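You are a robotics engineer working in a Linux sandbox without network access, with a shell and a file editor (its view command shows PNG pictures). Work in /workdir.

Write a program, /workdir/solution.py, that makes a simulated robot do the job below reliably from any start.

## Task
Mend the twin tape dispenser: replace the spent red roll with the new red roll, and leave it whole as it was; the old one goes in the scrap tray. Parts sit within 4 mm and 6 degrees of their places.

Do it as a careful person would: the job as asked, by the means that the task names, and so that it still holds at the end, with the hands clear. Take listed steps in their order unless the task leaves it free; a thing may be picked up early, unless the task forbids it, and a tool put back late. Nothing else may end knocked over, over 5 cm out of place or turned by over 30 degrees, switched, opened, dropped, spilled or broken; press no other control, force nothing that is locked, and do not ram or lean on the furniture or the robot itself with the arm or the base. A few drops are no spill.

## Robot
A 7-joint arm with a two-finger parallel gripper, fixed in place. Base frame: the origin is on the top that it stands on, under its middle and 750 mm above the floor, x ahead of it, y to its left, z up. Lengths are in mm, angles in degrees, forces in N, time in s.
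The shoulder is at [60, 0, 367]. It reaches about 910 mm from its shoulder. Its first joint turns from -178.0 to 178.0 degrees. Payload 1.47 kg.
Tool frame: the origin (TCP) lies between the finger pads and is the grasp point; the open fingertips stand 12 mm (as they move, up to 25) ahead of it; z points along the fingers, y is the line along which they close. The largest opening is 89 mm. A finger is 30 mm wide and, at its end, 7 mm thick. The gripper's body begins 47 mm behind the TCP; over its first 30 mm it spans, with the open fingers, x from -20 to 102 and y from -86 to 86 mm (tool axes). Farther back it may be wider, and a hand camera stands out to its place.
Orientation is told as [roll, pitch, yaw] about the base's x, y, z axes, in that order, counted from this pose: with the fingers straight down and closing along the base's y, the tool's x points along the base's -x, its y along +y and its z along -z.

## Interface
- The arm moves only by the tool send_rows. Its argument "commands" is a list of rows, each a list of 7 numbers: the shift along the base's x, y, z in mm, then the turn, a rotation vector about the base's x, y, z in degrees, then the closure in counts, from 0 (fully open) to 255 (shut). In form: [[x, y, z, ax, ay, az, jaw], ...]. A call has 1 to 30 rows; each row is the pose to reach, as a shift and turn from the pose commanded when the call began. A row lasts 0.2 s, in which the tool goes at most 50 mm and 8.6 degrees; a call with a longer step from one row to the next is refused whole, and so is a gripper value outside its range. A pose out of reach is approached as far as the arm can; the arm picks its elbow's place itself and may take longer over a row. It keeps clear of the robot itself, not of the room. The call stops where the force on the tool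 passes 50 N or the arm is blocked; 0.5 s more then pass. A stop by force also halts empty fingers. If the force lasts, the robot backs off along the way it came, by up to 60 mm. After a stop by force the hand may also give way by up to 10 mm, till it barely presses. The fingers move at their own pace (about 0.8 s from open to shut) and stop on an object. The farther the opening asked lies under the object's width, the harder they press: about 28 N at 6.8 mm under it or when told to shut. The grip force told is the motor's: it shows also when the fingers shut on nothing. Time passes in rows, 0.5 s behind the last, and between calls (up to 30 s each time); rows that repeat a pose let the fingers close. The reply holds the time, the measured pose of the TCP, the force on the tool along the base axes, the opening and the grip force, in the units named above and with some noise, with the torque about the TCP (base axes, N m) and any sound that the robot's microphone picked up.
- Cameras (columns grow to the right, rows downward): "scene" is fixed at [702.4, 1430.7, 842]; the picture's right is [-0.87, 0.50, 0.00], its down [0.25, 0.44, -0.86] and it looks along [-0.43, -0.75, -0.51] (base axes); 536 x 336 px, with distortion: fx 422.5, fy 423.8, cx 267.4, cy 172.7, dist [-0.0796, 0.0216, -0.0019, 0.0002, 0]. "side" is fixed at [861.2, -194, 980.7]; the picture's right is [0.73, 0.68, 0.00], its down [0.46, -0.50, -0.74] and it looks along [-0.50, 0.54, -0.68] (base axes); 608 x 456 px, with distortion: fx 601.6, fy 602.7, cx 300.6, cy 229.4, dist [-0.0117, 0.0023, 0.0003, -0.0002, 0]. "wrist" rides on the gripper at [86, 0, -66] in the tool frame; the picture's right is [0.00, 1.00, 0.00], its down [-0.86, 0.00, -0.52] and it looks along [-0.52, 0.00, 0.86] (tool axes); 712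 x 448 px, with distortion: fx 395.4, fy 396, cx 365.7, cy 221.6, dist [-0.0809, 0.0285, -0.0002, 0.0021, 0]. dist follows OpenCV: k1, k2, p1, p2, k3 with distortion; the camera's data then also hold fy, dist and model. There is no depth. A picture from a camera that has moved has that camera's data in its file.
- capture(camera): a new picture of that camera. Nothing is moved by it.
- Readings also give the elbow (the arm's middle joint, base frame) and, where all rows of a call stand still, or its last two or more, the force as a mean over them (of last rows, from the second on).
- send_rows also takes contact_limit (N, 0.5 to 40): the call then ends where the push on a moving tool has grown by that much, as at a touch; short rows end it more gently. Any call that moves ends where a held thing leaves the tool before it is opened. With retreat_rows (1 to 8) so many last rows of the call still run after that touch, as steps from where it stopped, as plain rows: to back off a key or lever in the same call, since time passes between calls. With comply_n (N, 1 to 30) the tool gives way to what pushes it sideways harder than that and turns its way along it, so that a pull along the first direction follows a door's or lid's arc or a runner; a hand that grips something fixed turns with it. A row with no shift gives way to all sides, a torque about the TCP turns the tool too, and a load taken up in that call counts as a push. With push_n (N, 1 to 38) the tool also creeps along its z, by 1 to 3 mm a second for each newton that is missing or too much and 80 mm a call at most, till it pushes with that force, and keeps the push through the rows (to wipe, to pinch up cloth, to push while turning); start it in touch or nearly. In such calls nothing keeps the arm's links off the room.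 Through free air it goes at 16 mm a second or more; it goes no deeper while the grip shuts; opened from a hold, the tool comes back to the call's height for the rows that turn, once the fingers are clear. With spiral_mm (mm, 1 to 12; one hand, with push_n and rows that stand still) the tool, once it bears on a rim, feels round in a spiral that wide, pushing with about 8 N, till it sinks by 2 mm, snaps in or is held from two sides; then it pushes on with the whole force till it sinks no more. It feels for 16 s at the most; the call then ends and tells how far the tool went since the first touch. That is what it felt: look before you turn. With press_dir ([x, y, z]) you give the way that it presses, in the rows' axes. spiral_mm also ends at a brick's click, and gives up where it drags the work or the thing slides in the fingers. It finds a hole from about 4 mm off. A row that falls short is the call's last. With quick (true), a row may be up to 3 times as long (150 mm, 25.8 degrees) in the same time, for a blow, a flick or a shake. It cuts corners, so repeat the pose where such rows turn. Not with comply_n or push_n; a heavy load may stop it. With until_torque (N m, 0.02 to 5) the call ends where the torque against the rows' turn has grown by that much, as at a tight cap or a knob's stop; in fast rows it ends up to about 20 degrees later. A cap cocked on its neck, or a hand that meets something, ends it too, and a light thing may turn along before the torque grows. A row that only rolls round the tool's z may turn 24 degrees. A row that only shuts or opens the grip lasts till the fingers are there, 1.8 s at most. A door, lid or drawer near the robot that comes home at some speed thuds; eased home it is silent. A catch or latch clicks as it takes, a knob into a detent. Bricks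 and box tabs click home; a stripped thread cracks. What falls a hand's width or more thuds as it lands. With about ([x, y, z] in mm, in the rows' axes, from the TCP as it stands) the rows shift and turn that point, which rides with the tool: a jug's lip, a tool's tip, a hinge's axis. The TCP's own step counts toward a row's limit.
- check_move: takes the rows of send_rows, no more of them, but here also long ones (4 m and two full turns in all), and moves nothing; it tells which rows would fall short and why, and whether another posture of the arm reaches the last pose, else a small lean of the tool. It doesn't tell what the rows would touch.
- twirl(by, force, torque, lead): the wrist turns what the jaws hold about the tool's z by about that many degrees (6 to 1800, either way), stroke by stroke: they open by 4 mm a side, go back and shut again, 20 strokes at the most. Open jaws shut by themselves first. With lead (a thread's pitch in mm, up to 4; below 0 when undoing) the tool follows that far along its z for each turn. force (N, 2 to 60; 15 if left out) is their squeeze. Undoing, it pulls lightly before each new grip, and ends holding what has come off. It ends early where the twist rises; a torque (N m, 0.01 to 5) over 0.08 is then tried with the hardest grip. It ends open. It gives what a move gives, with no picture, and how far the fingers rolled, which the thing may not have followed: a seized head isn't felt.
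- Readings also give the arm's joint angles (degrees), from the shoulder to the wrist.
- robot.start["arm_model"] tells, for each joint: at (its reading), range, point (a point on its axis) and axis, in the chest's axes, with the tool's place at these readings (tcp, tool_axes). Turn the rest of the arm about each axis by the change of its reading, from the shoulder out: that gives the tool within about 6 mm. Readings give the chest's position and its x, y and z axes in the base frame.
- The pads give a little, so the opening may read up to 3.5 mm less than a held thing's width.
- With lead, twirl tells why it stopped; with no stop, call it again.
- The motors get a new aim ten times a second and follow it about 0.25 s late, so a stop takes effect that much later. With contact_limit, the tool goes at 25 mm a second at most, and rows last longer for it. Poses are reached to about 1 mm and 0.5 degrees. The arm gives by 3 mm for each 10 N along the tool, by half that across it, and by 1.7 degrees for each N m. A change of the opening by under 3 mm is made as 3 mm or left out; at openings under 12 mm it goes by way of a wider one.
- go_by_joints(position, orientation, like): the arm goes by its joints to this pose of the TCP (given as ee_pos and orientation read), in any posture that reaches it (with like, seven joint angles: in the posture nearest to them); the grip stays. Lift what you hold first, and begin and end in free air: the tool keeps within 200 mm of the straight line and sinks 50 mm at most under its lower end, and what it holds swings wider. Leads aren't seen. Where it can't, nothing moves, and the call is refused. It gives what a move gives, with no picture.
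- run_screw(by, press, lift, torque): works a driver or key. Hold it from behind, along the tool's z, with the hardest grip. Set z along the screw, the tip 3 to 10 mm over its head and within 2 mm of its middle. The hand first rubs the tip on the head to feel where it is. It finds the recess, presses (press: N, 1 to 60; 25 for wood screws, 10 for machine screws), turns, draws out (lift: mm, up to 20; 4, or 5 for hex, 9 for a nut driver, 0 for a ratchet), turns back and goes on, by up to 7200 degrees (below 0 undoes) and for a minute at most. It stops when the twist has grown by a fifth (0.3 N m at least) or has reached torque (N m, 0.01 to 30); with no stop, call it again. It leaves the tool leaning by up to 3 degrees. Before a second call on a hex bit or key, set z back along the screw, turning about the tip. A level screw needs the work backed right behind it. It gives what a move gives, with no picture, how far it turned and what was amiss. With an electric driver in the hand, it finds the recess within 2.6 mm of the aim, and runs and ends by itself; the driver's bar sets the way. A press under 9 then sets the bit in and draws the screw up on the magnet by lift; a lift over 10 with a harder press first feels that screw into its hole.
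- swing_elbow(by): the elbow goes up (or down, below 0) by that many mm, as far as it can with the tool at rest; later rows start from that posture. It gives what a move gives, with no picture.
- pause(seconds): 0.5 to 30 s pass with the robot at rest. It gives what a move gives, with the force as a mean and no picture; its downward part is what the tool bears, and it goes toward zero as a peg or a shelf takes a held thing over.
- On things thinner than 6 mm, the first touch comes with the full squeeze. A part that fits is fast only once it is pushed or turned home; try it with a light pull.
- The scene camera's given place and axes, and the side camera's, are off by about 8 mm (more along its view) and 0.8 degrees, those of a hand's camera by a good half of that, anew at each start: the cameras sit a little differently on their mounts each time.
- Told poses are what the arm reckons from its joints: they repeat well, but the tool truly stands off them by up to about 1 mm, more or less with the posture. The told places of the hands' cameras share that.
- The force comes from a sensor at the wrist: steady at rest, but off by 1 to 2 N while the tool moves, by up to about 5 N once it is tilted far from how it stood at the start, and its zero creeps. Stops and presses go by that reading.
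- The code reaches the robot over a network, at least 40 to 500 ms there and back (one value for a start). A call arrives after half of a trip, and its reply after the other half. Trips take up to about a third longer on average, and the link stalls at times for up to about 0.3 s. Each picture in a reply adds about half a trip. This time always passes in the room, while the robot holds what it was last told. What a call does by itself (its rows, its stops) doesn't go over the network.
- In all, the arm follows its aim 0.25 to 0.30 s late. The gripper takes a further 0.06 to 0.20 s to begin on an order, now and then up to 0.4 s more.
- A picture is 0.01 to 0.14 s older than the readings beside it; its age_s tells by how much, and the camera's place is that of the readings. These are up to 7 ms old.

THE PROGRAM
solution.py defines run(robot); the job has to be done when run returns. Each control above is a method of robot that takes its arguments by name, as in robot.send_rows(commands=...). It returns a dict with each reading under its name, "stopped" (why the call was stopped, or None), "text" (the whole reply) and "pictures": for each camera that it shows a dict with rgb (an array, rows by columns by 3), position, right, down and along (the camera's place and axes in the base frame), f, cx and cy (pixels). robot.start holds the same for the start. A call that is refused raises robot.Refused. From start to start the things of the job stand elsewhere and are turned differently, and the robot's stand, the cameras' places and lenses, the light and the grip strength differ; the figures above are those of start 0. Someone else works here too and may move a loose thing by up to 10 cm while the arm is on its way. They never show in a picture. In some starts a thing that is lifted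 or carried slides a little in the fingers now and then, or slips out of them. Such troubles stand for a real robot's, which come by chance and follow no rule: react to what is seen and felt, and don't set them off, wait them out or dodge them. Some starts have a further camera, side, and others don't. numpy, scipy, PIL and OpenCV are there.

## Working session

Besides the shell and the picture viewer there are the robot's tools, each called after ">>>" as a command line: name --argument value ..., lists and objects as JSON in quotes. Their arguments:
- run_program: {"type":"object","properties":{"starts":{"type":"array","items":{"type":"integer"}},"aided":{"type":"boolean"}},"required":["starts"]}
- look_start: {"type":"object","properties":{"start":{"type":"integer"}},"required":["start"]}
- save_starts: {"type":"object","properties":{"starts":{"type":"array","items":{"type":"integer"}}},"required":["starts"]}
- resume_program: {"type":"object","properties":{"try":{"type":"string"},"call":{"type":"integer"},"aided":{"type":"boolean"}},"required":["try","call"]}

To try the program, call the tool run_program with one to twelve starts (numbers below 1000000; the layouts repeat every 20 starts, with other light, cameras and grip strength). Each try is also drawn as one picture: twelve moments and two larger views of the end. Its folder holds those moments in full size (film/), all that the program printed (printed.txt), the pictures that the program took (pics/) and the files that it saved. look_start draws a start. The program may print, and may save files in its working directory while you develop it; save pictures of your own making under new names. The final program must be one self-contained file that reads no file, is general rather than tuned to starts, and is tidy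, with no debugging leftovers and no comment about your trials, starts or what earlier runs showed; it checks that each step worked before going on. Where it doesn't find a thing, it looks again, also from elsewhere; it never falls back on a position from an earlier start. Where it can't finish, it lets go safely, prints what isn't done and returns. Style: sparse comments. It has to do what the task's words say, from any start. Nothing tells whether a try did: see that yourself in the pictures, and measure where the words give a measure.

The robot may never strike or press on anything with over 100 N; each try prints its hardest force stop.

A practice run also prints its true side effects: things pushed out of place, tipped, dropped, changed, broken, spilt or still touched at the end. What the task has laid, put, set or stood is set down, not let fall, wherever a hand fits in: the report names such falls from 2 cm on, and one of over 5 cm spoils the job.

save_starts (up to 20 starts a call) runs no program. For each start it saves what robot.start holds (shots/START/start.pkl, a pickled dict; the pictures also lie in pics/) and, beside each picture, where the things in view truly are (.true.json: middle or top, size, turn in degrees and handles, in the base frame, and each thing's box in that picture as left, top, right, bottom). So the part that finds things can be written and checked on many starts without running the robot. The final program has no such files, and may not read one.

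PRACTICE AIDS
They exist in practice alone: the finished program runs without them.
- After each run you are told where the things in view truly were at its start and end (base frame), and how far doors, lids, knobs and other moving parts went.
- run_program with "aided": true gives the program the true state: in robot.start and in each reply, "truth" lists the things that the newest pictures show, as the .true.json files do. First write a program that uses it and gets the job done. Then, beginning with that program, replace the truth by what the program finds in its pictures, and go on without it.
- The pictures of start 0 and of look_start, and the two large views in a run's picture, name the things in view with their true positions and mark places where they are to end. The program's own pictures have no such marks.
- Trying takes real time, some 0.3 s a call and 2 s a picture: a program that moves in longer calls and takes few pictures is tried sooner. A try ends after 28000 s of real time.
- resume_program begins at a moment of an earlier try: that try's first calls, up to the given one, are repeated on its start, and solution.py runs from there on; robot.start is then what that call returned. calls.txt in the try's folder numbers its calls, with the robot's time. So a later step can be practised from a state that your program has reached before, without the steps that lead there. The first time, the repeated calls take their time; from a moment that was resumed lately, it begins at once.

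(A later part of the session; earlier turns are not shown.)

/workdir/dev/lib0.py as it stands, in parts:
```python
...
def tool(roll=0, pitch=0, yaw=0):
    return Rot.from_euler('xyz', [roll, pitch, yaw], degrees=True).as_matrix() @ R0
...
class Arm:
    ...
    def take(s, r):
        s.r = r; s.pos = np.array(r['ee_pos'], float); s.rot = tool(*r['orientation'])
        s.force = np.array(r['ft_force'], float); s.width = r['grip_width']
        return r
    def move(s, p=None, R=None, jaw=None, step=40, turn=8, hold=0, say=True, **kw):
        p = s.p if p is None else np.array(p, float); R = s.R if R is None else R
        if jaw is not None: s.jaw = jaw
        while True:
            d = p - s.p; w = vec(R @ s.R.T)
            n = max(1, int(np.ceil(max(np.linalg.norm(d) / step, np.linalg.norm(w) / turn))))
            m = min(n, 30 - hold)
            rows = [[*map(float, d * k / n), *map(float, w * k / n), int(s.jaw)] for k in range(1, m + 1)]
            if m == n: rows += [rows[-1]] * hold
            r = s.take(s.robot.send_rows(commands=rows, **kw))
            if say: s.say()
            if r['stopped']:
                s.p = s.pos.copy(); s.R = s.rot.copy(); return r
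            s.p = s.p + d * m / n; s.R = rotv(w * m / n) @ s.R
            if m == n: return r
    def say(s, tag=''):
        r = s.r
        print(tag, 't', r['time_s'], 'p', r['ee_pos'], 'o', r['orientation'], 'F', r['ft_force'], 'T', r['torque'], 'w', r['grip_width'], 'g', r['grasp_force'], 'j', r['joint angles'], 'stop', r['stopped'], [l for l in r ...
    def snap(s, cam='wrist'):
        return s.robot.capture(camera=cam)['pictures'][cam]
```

>>> run_program --starts '[0]' --aided true

```text
start 0: the program ran to its end; ended at 35 s after 24 calls; force stops 0; side effects: none; picture: runs/002_start0/film.png
truly, at the start (base frame, mm): ribbed spool middle [180.0, 391.0, 54.0], turned 64.0 degrees; ribbed spool middle [180.0, 329.0, 54.0], turned 67.0 degrees; green roll middle [180.0, 391.0, 54.0], turned 64.0 degrees; spool clip middle [180.0, 391.0, 74.0], turned 90.0 degrees; red roll middle [240.0, 200.0, 20.0], turned 159.0 degrees; spool clip middle [180.0, 329.0, 74.0], turned 90.0 degrees; dust hood middle [179.0, 360.0, 77.0], turned 90.0 degrees; spent red roll middle [180.0, 329.0, 54.0], turned 67.0 degrees; scrap tray top [190.0, 522.0, 14.0], turned 90.0 degrees; twin tape dispenser middle [200.0, 360.0, 37.0], turned 90.0 degrees; tape work board middle [180.0, 380.0, 5.0], turned 90.0 degrees; scrap tray middle [190.0, 522.0, 24.0], turned 90.0 degrees
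truly, at the end (base frame, mm): ribbed spool middle [180.0, 391.0, 54.0], turned 64.0 degrees; ribbed spool middle [180.0, 329.0, 54.0], turned 67.0 degrees; green roll middle [180.0, 391.0, 54.0], turned 64.0 degrees; spool clip middle [180.0, 391.0, 74.0], turned 90.0 degrees; red roll middle [240.0, 200.0, 20.0], turned 159.0 degrees; spool clip middle [180.0, 329.0, 74.0], turned 90.0 degrees; dust hood middle [179.0, 360.0, 77.0], turned 90.0 degrees; spent red roll middle [180.0, 329.0, 54.0], turned 67.0 degrees; scrap tray top [190.0, 522.0, 14.0], turned 90.0 degrees; twin tape dispenser middle [200.0, 360.0, 37.0], turned 90.0 degrees; tape work board middle [180.0, 380.0, 5.0], turned 90.0 degrees; scrap tray middle [190.0, 522.0, 24.0], turned 90.0 degrees; tape dispenser middle [16.0, 174.0, 22.0], turned 91.0 degrees; full tape roll middle [-67.0, 343.0, 6.0], turned 90.0 degrees; blue cleaning cloth middle [163.0, 646.0, -147.0], its own corners [[306.0, 520.0, -147.0], [292.0, 780.0, -147.0], [29.0, 768.0, -147.0], [43.0, 509.0, -146.0]], 100% lying open; tape dispenser leaflet middle [-56.0, 699.0, 133.0], turned 89.0 degrees
truly, parts that move: top pedestal drawer slides from 0 (shut) to 405 (open) mm: 0 at the start, 0 to 0 on the way, 0 at the end
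.7, 11.1, 26.0, 140.0, 22.5, 46.4, 38.8] stop None ["joints allow a turn about the tool's z of: [140.0, -270.0]"]
 t 12.8 p [179.9, 340.1, 140.5] o [-0.1, 24.8, 180.0] F [0.2, 0.0, 0.1] T [-0.01, 0.03, -0.01] w 88.9 g 0.2 j [48.2, 2.9, 30.3, 151.6, -54.1, 32.4, 126.5] stop None ["joints allow a turn about the tool's z of: [40.0, -300.0]"]
 t 14.8 p [198.9, 399.7, 250.2] o [-0.2, 0.1, -179.8] F [0.3, 0.1, -0.5] T [-0.01, 0.05, 0.0] w 88.9 g 0.1 j [46.1, -3.4, 24.6, 134.0, 1.9, 48.9, 69.2] stop None ["joints allow a turn about the tool's z of: [100.0, -240.0]"]
 t 16.8 p [150.5, 560.3, 229.9] o [-0.3, -40.0, -179.6] F [-0.4, 0.0, -0.4] T [0.0, 0.0, 0.0] w 88.9 g 0.1 j [46.0, 39.0, 28.0, 88.5, 21.3, 71.6, 60.7] stop None ["joints allow a turn about the tool's z of: [120.0, -280.0]"]
 t 18.3 p [120.2, 559.5, 180.2] o [0.1, -40.1, 180.0] F [-0.1, 0.2, -0.2] T [-0.02, 0.01, 0.02] w 88.9 g 0.0 j [48.2, 41.7, 28.1, 93.6, 21.9, 63.7, 59.7] stop None ["joints allow a turn about the tool's z of: [130.0, -280.0]"]
 t 21.1 p [120.3, 690.0, 179.8] o [-0.2, -40.0, -180.0] F [-0.4, 0.0, -0.2] T [-0.01, -0.01, 0.0] w 88.9 g 0.1 j [67.1, 79.5, 27.2, 23.2, 11.7, 89.8, 74.0] stop None ['out of reach, approached as far as the arm can: row 4 (row 4: the arm is stretched; short by 10.0 mm and 0.0 degrees)', "joints allow a turn about the tool's z of: [100.0, -250.0]"]
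 t 23.5 p [119.7, 690.5, 130.6] o [-0.1, -30.1, -180.0] F [-0.4, 0.1, -0.3] T [-0.01, -0.02, 0.01] w 88.9 g 0.2 j [67.9, 71.4, 20.6, 42.7, 10.1, 75.0, 72.8] stop None ["joints allow a turn about the tool's z of: [110.0, -260.0]"]
 t 25.4 p [119.9, 550.4, 130.7] o [-0.3, -30.1, 180.0] F [0.0, 0.5, 0.2] T [-0.06, -0.01, 0.04] w 88.9 g 0.0 j [53.3, 40.3, 24.4, 100.9, 17.2, 51.4, 61.7] stop None ["joints allow a turn about the tool's z of: [130.0, -280.0]"]
 t 27.8 p [199.7, 390.1, 250.3] o [-0.2, 0.2, 179.8] F [-0.1, 0.1, 0.0] T [-0.03, -0.01, 0.0] w 88.9 g 0.1 j [51.0, -5.1, 19.2, 135.8, 2.0, 48.7, 69.0] stop None ["joints allow a turn about the tool's z of: [100.0, -240.0]"]
 t 31.0 p [199.0, 340.1, 200.1] o [0.0, 0.1, -89.9] F [0.2, 0.2, 0.1] T [-0.03, 0.03, -0.01] w 88.9 g 0.0 j [54.6, -7.4, 13.4, 148.2, 2.8, 38.9, -24.4] stop None ["joints allow a turn about the tool's z of: [200.0, -150.0]"]
 t 34.1 p [179.6, 330.1, 149.9] o [-0.2, 0.0, -0.1] F [0.2, -0.3, 0.2] T [0.03, 0.03, 0.01] w 88.9 g 0.0 j [59.0, -1.6, 11.2, 153.2, 0.4, 28.5, -110.1] stop None ["joints allow a turn about the tool's z of: [280.0, -60.0]"]
```

```bash
cd /workdir/runs/002_start0; ls . pics film; head -c 2500 printed.txt; cat calls.txt | head -30
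```

```text
.:
calls.txt
film
film.png
pics
printed.txt
solution.py

film:
00_0s.png
01_5s.png
02_5s.png
03_10s.png
04_10s.png
05_17s.png
06_17s.png
07_24s.png
08_24s.png
09_31s.png
10_31s.png
11_35s.png

pics:
000_scene.json
000_scene.png
000_side.json
000_side.png
000_wrist.json
000_wrist.png
003_wrist.json
003_wrist.png
006_wrist.json
006_wrist.png
009_wrist.json
009_wrist.png
011_wrist.json
011_wrist.png
015_wrist.json
015_wrist.png
017_wrist.json
017_wrist.png
019_wrist.json
019_wrist.png
022_wrist.json
022_wrist.png
024_wrist.json
024_wrist.png
029_wrist.json
029_wrist.png
 t 3.1 p [199.6, 350.0, 299.2] o [0.0, -0.1, -90.1] F [0.1, -0.2, 0.0] T [0.03, 0.02, 0.0] w 88.9 g 0.1 j [39.0, -18.0, 27.5, 138.0, 9.5, 58.6, -29.6] stop None ["joints allow a turn about the tool's z of: [200.0, -150.0]"]
time_s: 3.1
ee_pos: [199.6, 350.0, 299.2]
orientation: [0.0, -0.1, -90.1]
ft_force: [0.1, -0.2, 0.0]
torque: [0.03, 0.02, 0.0]
grip_width: 88.9
grasp_force: 0.1
joint angles: [39.0, -18.0, 27.5, 138.0, 9.5, 58.6, -29.6]
elbow: [9.0, -9.9, 660.1]
joints allow a turn about the tool's z of: [200.0, -150.0]
chest position: [0.1, -0.0, 367.0]
chest axes: [[1.0, 0.0, 0.0], [0.0, 1.0, 0.0], [0.0, 0.0, 1.0]]
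dict_keys(['stopped', 'text', 'time_s', 'ee_pos', 'orientation', 'ft_force', 'torque', 'grip_width', 'grasp_force', 'joint angles', 'elbow', "joints allow a turn about the tool's z of", 'chest position', 'chest axes', 'truth', 'pictures']) []
 t 4.8 p [179.8, 359.9, 150.1] o [0.0, -0.2, -89.9] F [0.1, 0.0, 0.0] T [-0.01, 0.02, 0.0] w 88.9 g 0.0 j [38.1, 3.6, 33.0, 147.5, -4.0, 29.7, -15.5] stop None ["joints allow a turn about the tool's z of: [190.0, -160.0]"]
 t 8.3 p [179.7, 359.6, 149.6] o [0.2, 0.2, 179.8] F [0.3, -0.4, -0.1] T [0.06, 0.04, 0.0] w 88.9 g 0.0 j [42.6, 3.4, 28.6, 147.6, -3.8, 29.6, 74.7] stop None ["joints allow a turn about the tool's z of: [100.0, -250.0]"]
 t 10.2 p [199.7, 330.4, 140.0] o [-0.2, -25.1, -179.8] F [-0.3, 0.3, -0.2] T [-0.04, -0.01, 0.01] w 88.9 g 0.1 j [30.7, 11.1, 26.0, 140.0, 22.5, 46.4, 38.8] stop None ["joints allow a turn about the tool's z of: [140.0, -270.0]"]
 t 12.8 p [179.9, 340.1, 140.5] o [-0.1, 24.8, 180.0] F [0.2, 0.0, 0.1] T [-0.01, 0.03, -0.01] w 88.9 g 0.2 j [48.2, 2.9, 30.3, 151.6, -54.1, 32.4, 126.5] stop None ["joints allow a turn about the tool's z of: [40.0, -300.0]"]
 t 14.8 p [198.9, 399.7, 250.2] o [-0.2, 0.1, -179.8] F [0.3, 0.1, -0.5] T [-0.01, 0.05, 0.0] w 88.9 g 0.1 j [46.1, -3.4, 24.6, 134.0, 1.9, 48.9, 69.2] stop None ["joints allow a turn about the tool's z of: [100.0, -240.0]"]
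 t 16.8 p [150.5, 560.3, 229.9] o [-0.3, -40.0, -179.6] F [-0.4, 0.0, -0.4] T [0.0, 0.0, 0.0] w 88.9 g 0.1 j [46.0, 39.0, 28.0, 88.5, 21.3, 71.6, 60.7] stop None ["joints allow a turn about the tool's z of: [120.0, -280.0]"]
 t 18.3 p [120.2, 559.5, 180.2] o [0.1, -40.1, 180.0] F [-0.1, 0.2, -0.2] T [-0.02, 0.01, 0.02] w 88.9 g 0.0 j [48.2, 41.7, 28.1, 93.6, 21.9, 63.7, 59.7] stop None ["joints allow a turn about the tool's z of: [130.0, -280.0]"]
 t 21.1 p [120.3, 690.0, 179.8] o [-0.2, -40.0, -1 3.1 s send_rows
2 4.8 s send_rows
3 5.0 s capture
4 8.3 s send_rows
5 8.6 s capture
6 10.2 s send_rows
7 10.4 s capture
8 12.8 s send_rows
9 13.0 s capture
10 14.8 s send_rows
11 16.8 s send_rows
12 17.0 s capture
13 18.3 s send_rows
14 18.6 s capture
15 21.1 s send_rows
16 21.4 s capture
17 23.5 s send_rows
18 23.8 s capture
19 25.4 s send_rows
20 25.7 s capture
21 27.8 s send_rows
22 31.0 s send_rows
23 34.1 s send_rows
24 34.4 s capture
```

View /workdir/runs/002_start0/film.png

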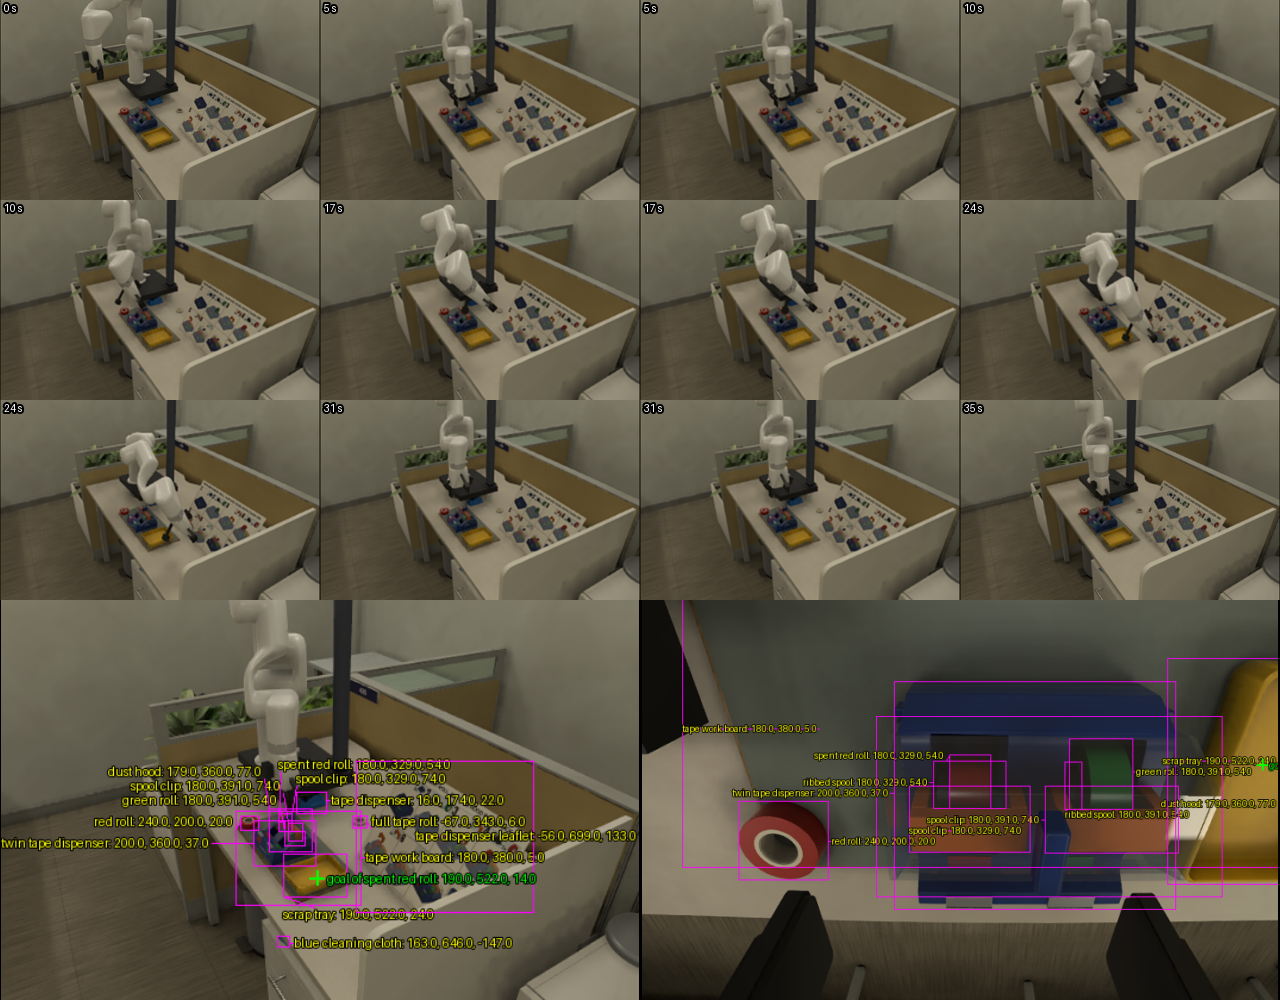

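```bash
cd /workdir; cat > dev/mont.py <<'E'
import sys,cv2,numpy as np
# usage: mont.py out cols scale [rot] files...
out,cols,sc=sys.argv[1],int(sys.argv[2]),float(sys.argv[3])
fs=sys.argv[4:]
rot=False;g=1.0
while fs[0] in('rot',) or fs[0].startswith('g='):
    if fs[0]=='rot': rot=True
    else: g=float(fs[0][2:])
    fs=fs[1:]
ims=[]
for f in fs:
    im=cv2.imread(f)
    if rot: im=im[::-1,::-1]
    if g!=1: im=(255*(im/255.)**g).astype(np.uint8)
    im=cv2.resize(im,None,fx=sc,fy=sc,interpolation=cv2.INTER_CUBIC if sc>1 else cv2.INTER_AREA)
    cv2.putText(im,'/'.join(f.split('/')[-3:]).replace('/pics',''),(4,14),0,0.45,(0,255,255),1)
    ims.append(im)
h=max(i.shape[0] for i in ims);w=max(i.shape[1] for i in ims)
ims=[cv2.copyMakeBorder(i,0,h-i.shape[0],0,w-i.shape[1],0) for i in ims]
while len(ims)%cols: ims.append(np.zeros_like(ims[0]))
cv2.imwrite(out,np.vstack([np.hstack(ims[r:r+cols]) for r in range(0,len(ims),cols)]))
E
P=runs/002_start0/pics; python3 dev/mont.py /tmp/a.png 2 1.3 rot g=0.7 $P/003_wrist.png $P/006_wrist.png $P/009_wrist.png $P/011_wrist.png; python3 dev/mont.py /tmp/b.png 2 1.4 rot g=0.8 $P/017_wrist.png $P/019_wrist.png $P/024_wrist.png $P/022_wrist.png
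```

```text
(no output)
```

View /tmp/a.png

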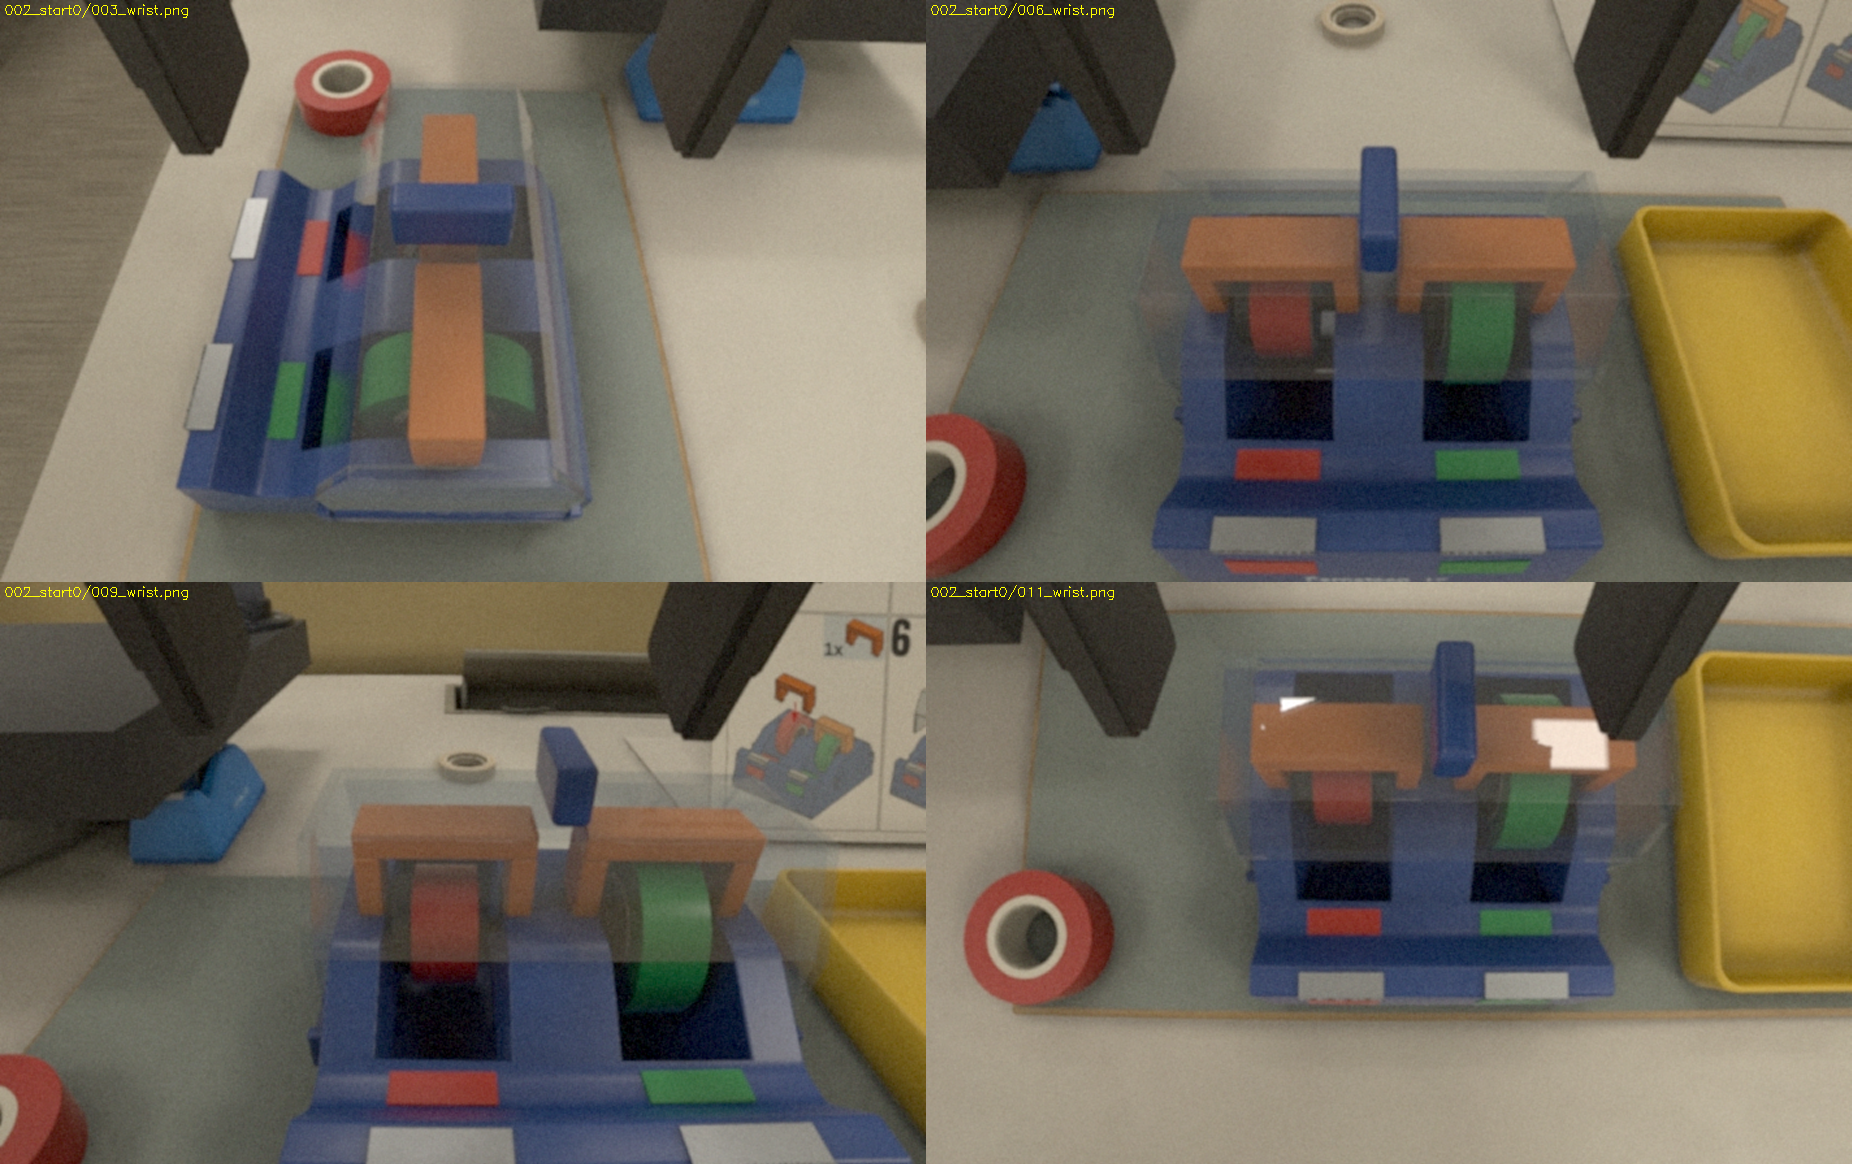

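View /tmp/b.png

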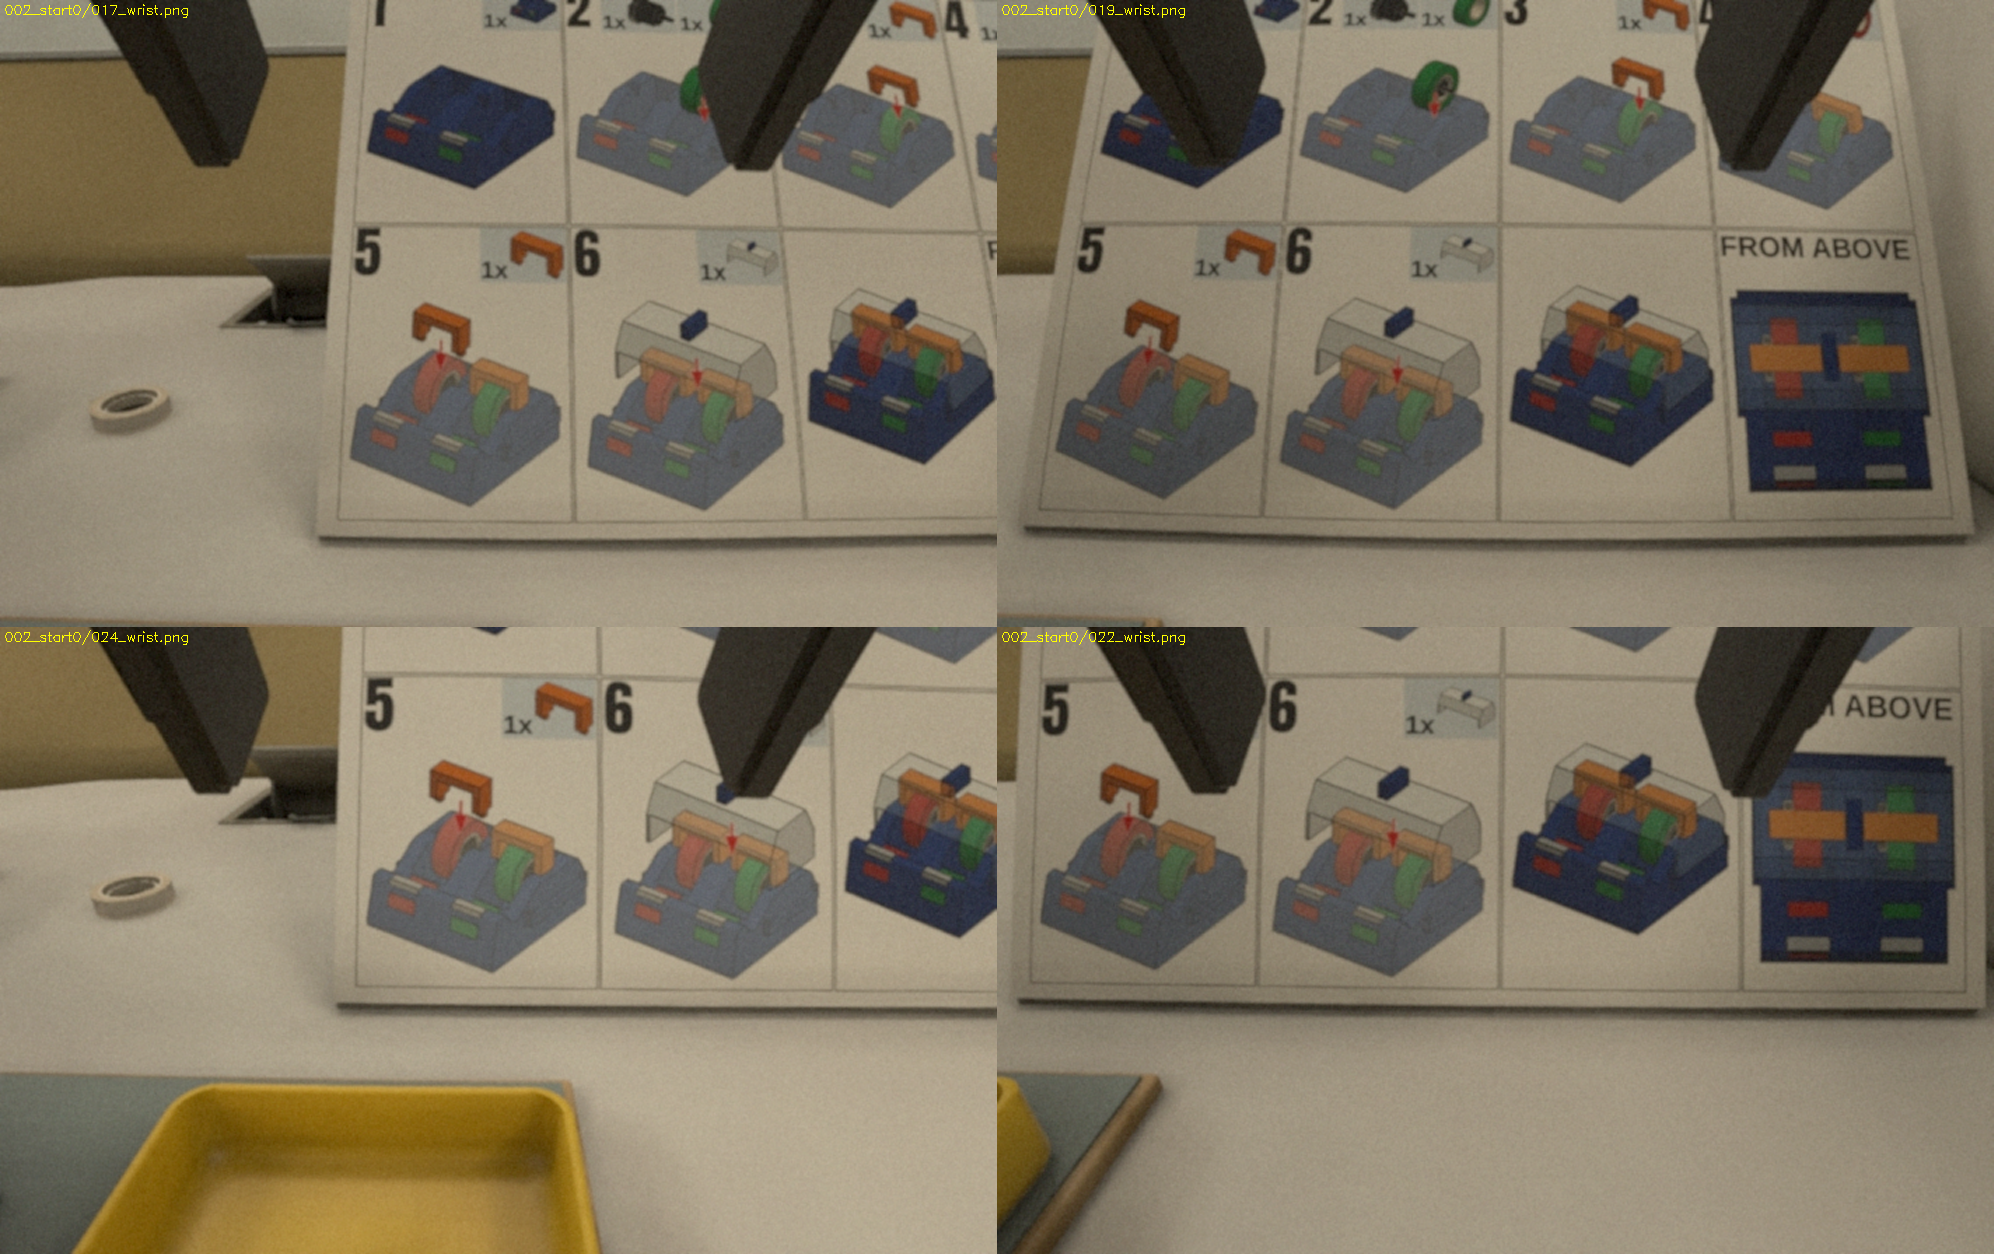

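```bash
cd /workdir && python3 - <<'E'
s=open('dev/lib0.py').read()
s=s.replace("'chest position','chest axes')","'chest position','chest axes',\"joints allow a turn about the tool's z of\")")
s=s.replace("if r['stopped']:","if r['stopped'] or 'out of reach' in r['text']:")
s=s.replace(", 'j', r['joint angles']","")
s+='''
    def grip(s, mm, n=1):
        s.jaw = int(np.clip(round(255 * (1 - mm / 88.9)), 0, 255))
        r = s.take(s.robot.send_rows(commands=[[0, 0, 0, 0, 0, 0, s.jaw]] * n)); s.say('grip %s' % mm); return r
    def rel(s, x=0, y=0, z=0, **kw):
        return s.move(s.p + [x, y, z], **kw)
def truth(r, *names):
    for t in r.get('truth', []):
        if not names or t['name'] in names: print('    TRUE', t['name'], t.get('centre'), t.get('yaw'), t.get('tilt'), t.get('foot_top_z'))
'''
open('dev/lib0.py','w').write(s)
E
cat > dev/e2.py <<'E'
def run(robot):
    a = Arm(robot)
    a.move([200, 350, 300], tool(0,0,-90))
    a.move([30, 440, 150], tool(0,0,-180))
    for w in (88.9, 70, 55, 40, 20, 10, 0):
        a.move([30, 440, 32]); a.grip(w)
        a.move([30, 440, 0], step=1.5, contact_limit=3)
    a.move([30, 440, 160]); a.grip(35)
    a.move([180, 360, 160]); a.snap()
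    a.move([180, 360, 122]); a.snap()
    a.grip(0); a.snap()
    for k in range(12):
        a.rel(z=1.5, hold=2)
    a.rel(z=60); a.snap(); a.snap('side')
    a.move([30, 440, a.p[2]]); a.snap('side')
    a.move([30, 440, 100]);
    a.move([30, 440, 60], step=2, contact_limit=4)
    a.grip(35); a.rel(z=70); a.snap()
    a.move([180, 340, 150]); a.snap()
    a.move([180, 329, 150], tool(0,0,-90)); a.snap()
    a.grip(40)
    a.move([180, 329, 100]); a.snap()
    a.grip(0)
    for k in range(12):
        a.rel(z=1.5, hold=2)
    a.rel(z=60); a.snap(); a.snap('side')
E
cat dev/lib0.py dev/e2.py > solution.py
```

```text
(no output)
```

>>> run_program --starts '[0]' --aided true

```text
start 0: the program ran to its end; ended at 107 s after 76 calls; force stops 0; side effects: red lane clip is still touched; picture: runs/003_start0/film.png
truly, at the start (base frame, mm): ribbed spool middle [180.0, 391.0, 54.0], turned 64.0 degrees; ribbed spool middle [180.0, 329.0, 54.0], turned 67.0 degrees; green roll middle [180.0, 391.0, 54.0], turned 64.0 degrees; spool clip middle [180.0, 391.0, 74.0], turned 90.0 degrees; red roll middle [240.0, 200.0, 20.0], turned 159.0 degrees; spool clip middle [180.0, 329.0, 74.0], turned 90.0 degrees; dust hood middle [179.0, 360.0, 77.0], turned 90.0 degrees; spent red roll middle [180.0, 329.0, 54.0], turned 67.0 degrees; scrap tray top [190.0, 522.0, 14.0], turned 90.0 degrees; twin tape dispenser middle [200.0, 360.0, 37.0], turned 90.0 degrees; tape work board middle [180.0, 380.0, 5.0], turned 90.0 degrees; scrap tray middle [190.0, 522.0, 24.0], turned 90.0 degrees
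truly, at the end (base frame, mm): ribbed spool middle [179.0, 390.0, 54.0], turned 178.0 degrees; ribbed spool middle [179.0, 328.0, 54.0], turned 179.0 degrees; green roll middle [179.0, 390.0, 54.0], turned 178.0 degrees; spool clip middle [179.0, 390.0, 74.0], turned 90.0 degrees; red roll middle [240.0, 200.0, 20.0], turned 159.0 degrees; spool clip middle [180.0, 327.0, 151.0], turned 90.0 degrees; dust hood middle [30.0, 440.0, 35.0], turned 90.0 degrees; spent red roll middle [179.0, 328.0, 54.0], turned 179.0 degrees; scrap tray top [190.0, 522.0, 14.0], turned 90.0 degrees; twin tape dispenser middle [199.0, 359.0, 37.0], turned 90.0 degrees; tape work board middle [180.0, 380.0, 5.0], turned 90.0 degrees; scrap tray middle [190.0, 522.0, 24.0], turned 90.0 degrees; tape spool middle [1.0, 174.0, 33.0], turned 118.0 degrees; tape dispenser middle [16.0, 174.0, 22.0], turned 91.0 degrees; nearly used-up tape roll middle [1.0, 171.0, 33.0], turned 106.0 degrees; full tape roll middle [-67.0, 343.0, 6.0], turned 90.0 degrees
.8 p [179.5, 328.6, 149.5] o [0.0, 0.2, -89.9] F [0.2, -0.1, 0.0] T [0.01, 0.03, 0.0] w 35.3 g 0.0 stop None []
grip 40 t 84.3 p [179.6, 328.9, 149.6] o [0.0, 0.3, -90.1] F [0.1, -0.1, 0.0] T [0.01, 0.01, 0.0] w 40.0 g 0.1 stop None ['mean force: [0.23, 0.0, 0.07]']
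 t 85.7 p [179.1, 329.2, 99.6] o [0.0, 0.2, -90.1] F [0.4, -0.1, 0.3] T [0.02, 0.06, 0.0] w 40.0 g 0.1 stop None []
grip 0 t 87.3 p [179.4, 329.1, 99.8] o [0.0, 0.2, -89.9] F [1.3, -0.1, 0.5] T [-0.03, 0.0, 0.08] w 18.0 g 27.7 stop None ['mean force: [0.76, -0.16, 0.16]']
 t 88.7 p [179.4, 329.1, 99.8] o [0.0, 0.2, -89.9] F [1.1, 1.2, -3.9] T [0.01, 0.03, 0.08] w 18.0 g 28.6 stop None ['mean force: [1.26, 1.22, -3.57]']
 t 90.1 p [179.6, 329.2, 103.2] o [0.0, 0.2, -90.1] F [0.4, -0.1, -0.2] T [0.01, 0.05, 0.0] w 18.0 g 28.2 stop None ['mean force: [0.18, -0.14, -0.07]', 'heard: pop']
 t 91.5 p [179.4, 329.1, 104.2] o [0.0, 0.2, -90.1] F [0.2, 0.3, -0.1] T [-0.04, 0.03, 0.0] w 18.0 g 28.1 stop None ['mean force: [0.32, 0.04, -0.18]']
 t 92.9 p [179.3, 329.0, 105.5] o [0.0, 0.2, -90.1] F [0.4, 0.0, 0.1] T [-0.01, 0.06, 0.0] w 18.0 g 28.1 stop None ['mean force: [0.22, 0.05, -0.11]']
 t 94.3 p [179.4, 329.2, 107.4] o [0.0, 0.2, -90.1] F [0.2, -0.1, -0.1] T [0.01, 0.03, 0.0] w 18.0 g 28.0 stop None ['mean force: [0.31, -0.09, -0.09]']
 t 95.7 p [179.2, 329.0, 108.6] o [0.0, 0.2, -90.0] F [0.1, -0.1, -0.1] T [0.01, 0.01, 0.0] w 18.0 g 27.7 stop None ['mean force: [0.27, -0.1, -0.12]']
 t 97.0 p [179.5, 329.2, 110.0] o [0.0, 0.2, -90.1] F [0.3, 0.0, -0.1] T [0.0, 0.04, 0.0] w 18.0 g 28.2 stop None ['mean force: [0.36, -0.08, -0.17]']
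 t 98.5 p [179.0, 329.0, 112.2] o [0.0, 0.2, -90.1] F [0.5, 0.1, -0.3] T [-0.01, 0.06, 0.0] w 18.0 g 27.3 stop None ['mean force: [0.39, 0.03, -0.24]']
 t 99.9 p [179.3, 328.9, 113.0] o [0.0, 0.2, -90.1] F [0.4, -0.2, -0.2] T [0.03, 0.06, 0.0] w 18.0 g 28.0 stop None ['mean force: [0.37, -0.02, -0.01]']
 t 101.2 p [179.3, 329.0, 115.1] o [0.0, 0.2, -90.1] F [0.4, 0.0, -0.1] T [0.0, 0.05, 0.0] w 18.0 g 27.6 stop None ['mean force: [0.4, -0.06, -0.16]']
 t 102.6 p [179.2, 329.2, 116.1] o [0.0, 0.2, -90.1] F [0.4, 0.2, -0.1] T [-0.04, 0.06, 0.0] w 17.6 g 27.9 stop None ['mean force: [0.45, 0.06, -0.2]']
 t 104.0 p [179.1, 329.0, 118.3] o [0.0, 0.2, -90.1] F [0.1, -0.1, -0.1] T [0.0, 0.02, -0.01] w 17.6 g 27.5 stop None ['mean force: [0.34, -0.04, -0.15]']
 t 106.1 p [180.2, 328.4, 177.3] o [-0.1, 0.3, -90.1] F [0.4, -0.1, -0.3] T [0.0, 0.05, 0.0] w 17.6 g 27.8 stop None []
```

```bash
cd /workdir; R=runs/003_start0; head -52 $R/printed.txt | cut -c1-230 | sed 's/stop None//; s/mean force/mf/'; ls $R/pics/*.png | xargs -n1 basename | tr '\n' ' '
```

```text
 t 3.1 p [199.3, 349.7, 299.5] o [0.1, -0.1, -90.2] F [-0.1, -0.1, 0.0] T [0.01, -0.01, 0.0] w 88.9 g 0.1  []
 t 6.3 p [29.2, 440.0, 149.7] o [0.0, 0.0, -180.0] F [0.1, -0.4, -0.1] T [0.06, 0.04, 0.0] w 88.9 g 0.0  []
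 t 7.7 p [30.1, 439.4, 32.5] o [-0.2, -0.2, 179.9] F [1.0, -0.1, 1.4] T [0.04, 0.02, -0.04] w 89.3 g 0.7  []
grip 88.9 t 8.7 p [30.0, 439.2, 32.5] o [-0.1, -0.1, 180.0] F [0.6, -0.1, 0.1] T [-0.01, 0.0, -0.02] w 88.9 g 0.2  ['mf: [0.75, -0.31, 0.38]']
 t 10.8 p [29.9, 439.8, 25.1] o [0.0, -0.1, -180.0] F [0.0, 0.1, -0.3] T [-0.02, -0.01, 0.0] w 88.9 g 0.2 stop stopped in row 7: the force on the tool changed by as much as was asked; the commanded pose now lies on the row's line,
 t 11.8 p [30.0, 439.4, 32.0] o [0.0, -0.1, -180.0] F [-0.2, 0.1, 0.2] T [-0.01, -0.02, 0.0] w 88.9 g 0.1  []
grip 70 t 13.2 p [30.0, 439.4, 32.1] o [0.0, -0.1, -180.0] F [0.0, 0.0, -0.2] T [0.01, 0.01, 0.0] w 69.8 g 0.1  ['mf: [0.01, -0.04, -0.16]']
 t 16.2 p [30.1, 440.1, 18.7] o [0.0, -0.1, -180.0] F [0.1, 0.3, 0.5] T [-0.05, 0.01, 0.0] w 69.8 g 0.1 stop stopped in row 12: the force on the tool changed by as much as was asked; the commanded pose now lies on the row's line, 
 t 17.2 p [30.1, 439.5, 31.4] o [0.0, -0.1, -180.0] F [0.1, 0.1, 0.1] T [-0.02, 0.01, 0.0] w 69.8 g 0.2  []
grip 55 t 18.6 p [30.1, 439.7, 31.6] o [0.0, -0.1, -180.0] F [0.1, 0.1, -0.1] T [-0.01, 0.01, 0.0] w 54.7 g 0.0  ['mf: [0.09, 0.06, -0.07]']
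 t 21.1 p [30.1, 440.0, 22.1] o [0.0, -0.1, -180.0] F [0.0, 0.2, 0.1] T [-0.02, 0.0, 0.0] w 54.7 g 0.0 stop stopped in row 9: the force on the tool changed by as much as was asked; the commanded pose now lies on the row's line, as
 t 22.0 p [30.1, 439.2, 32.0] o [0.0, -0.1, -180.0] F [0.2, 0.1, 0.0] T [-0.03, 0.03, 0.0] w 54.7 g 0.1  []
grip 40 t 23.2 p [30.2, 439.5, 32.0] o [0.0, -0.1, -180.0] F [0.1, 0.3, 0.0] T [-0.05, 0.02, 0.0] w 40.0 g 0.1  ['mf: [0.12, 0.16, -0.03]']
 t 25.4 p [30.2, 440.3, 24.2] o [0.0, -0.1, -180.0] F [-0.3, 0.1, 0.2] T [-0.02, -0.02, -0.01] w 40.0 g 0.1 stop stopped in row 7: the force on the tool changed by as much as was asked; the commanded pose now lies on the row's lin
 t 26.5 p [30.4, 439.2, 31.9] o [0.0, -0.1, -180.0] F [0.2, -0.2, -0.2] T [0.02, 0.02, 0.0] w 40.0 g 0.0  []
grip 20 t 27.8 p [30.4, 439.3, 31.8] o [0.0, -0.1, -180.0] F [0.1, 0.0, -0.1] T [-0.01, 0.01, 0.0] w 20.2 g 0.0  ['mf: [0.09, 0.0, -0.15]']
 t 29.9 p [30.4, 440.2, 25.4] o [0.0, -0.1, -180.0] F [-0.1, -0.2, 0.2] T [0.01, -0.01, 0.0] w 20.2 g 0.1 stop stopped in row 7: the force on the tool changed by as much as was asked; the commanded pose now lies on the row's line,
 t 30.8 p [29.6, 438.7, 31.5] o [0.0, -0.1, -180.0] F [0.3, 0.0, 0.1] T [0.0, 0.05, 0.0] w 20.2 g 0.0  []
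grip 10 t 32.2 p [29.5, 438.8, 31.5] o [0.0, -0.1, -180.0] F [0.2, -0.1, -0.2] T [0.01, 0.02, 0.0] w 10.1 g 0.1  ['mf: [0.12, 0.02, -0.02]']
 t 34.2 p [29.3, 439.7, 25.0] o [0.0, -0.1, -180.0] F [0.2, 0.0, 0.1] T [0.01, 0.03, 0.0] w 10.1 g 0.2 stop stopped in row 7: the force on the tool changed by as much as was asked; the commanded pose now lies on the row's line, as
 t 35.2 p [30.7, 439.4, 32.1] o [0.0, -0.1, -180.0] F [0.2, -0.3, 0.0] T [0.05, 0.03, 0.0] w 10.1 g 0.1  []
grip 0 t 36.4 p [30.7, 439.7, 32.0] o [0.0, -0.1, -180.0] F [0.4, -0.2, -0.1] T [0.02, 0.06, 0.0] w 0.0 g 22.9  ['mf: [0.22, -0.05, -0.02]']
 t 38.6 p [29.9, 440.0, 24.5] o [0.0, -0.1, -180.0] F [0.2, -0.1, 0.2] T [0.01, 0.02, 0.0] w 0.0 g 22.5 stop stopped in row 8: the force on the tool changed by as much as was asked; the commanded pose now lies on the row's line, a
 t 40.2 p [29.9, 438.9, 159.5] o [-0.1, -0.1, -180.0] F [0.0, 0.0, 0.1] T [0.01, 0.01, 0.0] w 0.0 g 22.4  []
grip 35 t 41.8 p [29.8, 439.1, 159.2] o [-0.1, -0.2, -180.0] F [0.2, 0.0, 0.0] T [0.0, 0.04, 0.0] w 34.9 g 0.0  ['mf: [0.12, -0.02, 0.04]']
 t 44.3 p [179.2, 359.9, 159.7] o [-0.1, -0.1, -180.0] F [0.0, -0.1, 0.0] T [0.02, 0.0, 0.0] w 34.9 g 0.0  []
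 t 46.4 p [180.3, 359.8, 122.5] o [-0.1, -0.1, -180.0] F [0.1, 0.1, 0.2] T [-0.01, 0.01, 0.0] w 34.9 g 0.0  []
grip 0 t 48.1 p [180.2, 360.3, 122.4] o [-0.1, -0.1, -180.0] F [0.1, 2.2, 0.1] T [0.0, 0.05, 0.0] w 10.1 g 28.2  ['mf: [0.08, 1.15, -0.04]']
 t 49.8 p [180.2, 360.3, 122.4] o [-0.1, -0.1, -180.0] F [0.5, 1.8, -2.5] T [0.06, 0.02, 0.01] w 10.1 g 28.5  ['mf: [0.45, 2.29, -2.38]']
 t 51.2 p [179.9, 359.8, 122.4] o [-0.1, -0.1, -179.7] F [1.1, 2.8, -8.2] T [0.08, -0.02, 0.13] w 10.1 g 27.9  ['mf: [1.02, 2.88, -8.0]']
 t 52.6 p [179.9, 359.6, 126.3] o [-0.1, -0.1, -180.0] F [0.1, 0.1, -0.5] T [-0.02, 0.05, 0.01] w 10.1 g 27.7  ['mf: [0.01, 0.02, -0.67]', 'heard: pop']
 t 54.1 p [180.9, 359.3, 128.2] o [-0.1, -0.1, -180.0] F [0.2, -0.1, -0.6] T [0.01, 0.02, 0.0] w 10.1 g 28.0  ['mf: [0.03, -0.06, -0.5]']
 t 55.5 p [181.0, 359.3, 129.8] o [-0.1, -0.1, -180.0] F [0.1, 0.0, -0.7] T [0.0, 0.01, 0.0] w 10.1 g 27.8  ['mf: [0.14, 0.02, -0.61]']
 t 56.8 p [180.9, 359.6, 130.8] o [-0.1, -0.1, -180.0] F [0.4, 0.1, -0.7] T [-0.01, 0.06, 0.0] w 10.1 g 28.0  ['mf: [0.2, 0.03, -0.57]']
 t 58.2 p [180.9, 359.4, 132.3] o [-0.1, -0.1, -180.0] F [0.1, -0.1, -0.6] T [0.02, 0.0, 0.0] w 10.1 g 27.7  ['mf: [0.02, -0.05, -0.61]']
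 t 59.6 p [180.7, 359.5, 134.1] o [-0.1, -0.1, -180.0] F [0.1, -0.1, -0.7] T [0.01, 0.01, 0.0] w 10.1 g 28.0  ['mf: [0.09, -0.05, -0.6]']
 t 61.0 p [180.9, 359.3, 135.0] o [-0.1, -0.1, -180.0] F [0.1, -0.2, -0.4] T [0.03, 0.01, 0.0] w 10.1 g 27.8  ['mf: [0.2, -0.08, -0.65]']
 t 62.3 p [180.5, 359.1, 136.9] o [-0.1, -0.1, -180.0] F [0.3, 0.1, -0.8] T [-0.01, 0.04, -0.01] w 10.1 g 27.9  ['mf: [0.17, -0.05, -0.67]']
 t 63.7 p [180.8, 359.3, 138.9] o [-0.1, -0.1, -180.0] F [0.4, 0.1, -0.6] T [-0.01, 0.06, -0.01] w 10.1 g 27.7  ['mf: [0.24, 0.04, -0.63]']
 t 65.1 p [180.6, 359.4, 139.7] o [-0.1, -0.1, -180.0] F [0.3, 0.1, -0.4] T [-0.01, 0.05, 0.0] w 10.1 g 27.6  ['mf: [0.23, -0.01, -0.49]']
 t 66.3 p [180.1, 359.6, 200.0] o [-0.1, -0.1, -180.0] F [0.2, 0.0, -0.7] T [0.0, 0.03, 0.0] w 10.1 g 27.5  []
 t 68.7 p [30.3, 439.7, 199.6] o [0.0, -0.2, 180.0] F [0.3, 0.2, -0.4] T [-0.02, 0.04, 0.01] w 10.1 g 27.9  []
 t 70.4 p [29.8, 439.6, 99.6] o [-0.1, -0.1, -180.0] F [0.2, 0.0, -0.3] T [0.04, -0.06, -0.04] w 10.4 g 27.7  []
 t 73.7 p [30.3, 440.5, 80.2] o [0.1, -0.2, -179.9] F [0.0, -0.3, 0.8] T [-0.11, 0.07, 0.0] w 10.1 g 28.1 stop stopped in row 13: the force on the tool changed by as much as was asked; the commanded pose now lies on the row's line
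grip 35 t 75.0 p [30.8, 439.7, 80.2] o [0.0, -0.2, -180.0] F [0.5, -0.1, 0.0] T [0.01, 0.06, 0.0] w 35.3 g 0.0  ['mf: [0.28, -0.05, 0.19]']
 t 76.4 p [30.8, 439.5, 149.8] o [0.0, -0.2, -180.0] F [0.4, -0.1, -0.2] T [0.02, 0.05, 0.0] w 35.3 g 0.0  []
 t 79.3 p [179.1, 339.6, 149.8] o [0.0, -0.2, -180.0] F [0.3, 0.1, -0.1] T [-0.01, 0.04, -0.01] w 35.3 g 0.0  []
 t 82.8 p [179.5, 328.6, 149.5] o [0.0, 0.2, -89.9] F [0.2, -0.1, 0.0] T [0.01, 0.03, 0.0] w 35.3 g 0.0  []
grip 40 t 84.3 p [179.6, 328.9, 149.6] o [0.0, 0.3, -90.1] F [0.1, -0.1, 0.0] T [0.01, 0.01, 0.0] w 40.0 g 0.1  ['mf: [0.23, 0.0, 0.07]']
 t 85.7 p [179.1, 329.2, 99.6] o [0.0, 0.2, -90.1] F [0.4, -0.1, 0.3] T [0.02, 0.06, 0.0] w 40.0 g 0.1  []
grip 0 t 87.3 p [179.4, 329.1, 99.8] o [0.0, 0.2, -89.9] F [1.3, -0.1, 0.5] T [-0.03, 0.0, 0.08] w 18.0 g 27.7  ['mf: [0.76, -0.16, 0.16]']
 t 88.7 p [179.4, 329.1, 99.8] o [0.0, 0.2, -89.9] F [1.1, 1.2, -3.9] T [0.01, 0.03, 0.08] w 18.0 g 28.6  ['mf: [1.26, 1.22, -3.57]']
000_scene.png 000_side.png 000_wrist.png 034_wrist.png 036_wrist.png 039_wrist.png 056_wrist.png 057_side.png 059_side.png 066_wrist.png 068_wrist.png 071_wrist.png 074_wrist.png 093_wrist.png 094_side.png 
```

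```bash
cd /workdir; P=runs/003_start0/pics; python3 dev/mont.py /tmp/a.png 2 1.2 rot g=0.65 $P/039_wrist.png $P/066_wrist.png $P/068_wrist.png $P/071_wrist.png $P/074_wrist.png $P/093_wrist.png; grep -m1 'stopped in' runs/003_start0/printed.txt
```

```text
 t 10.8 p [29.9, 439.8, 25.1] o [0.0, -0.1, -180.0] F [0.0, 0.1, -0.3] T [-0.02, -0.01, 0.0] w 88.9 g 0.2 stop stopped in row 7: the force on the tool changed by as much as was asked; the commanded pose now lies on the row's line, as far along as the tool got ["stopped in row 7: the force on the tool changed by as much as was asked; the commanded pose now lies on the row's line, as far along as the tool got"]
```

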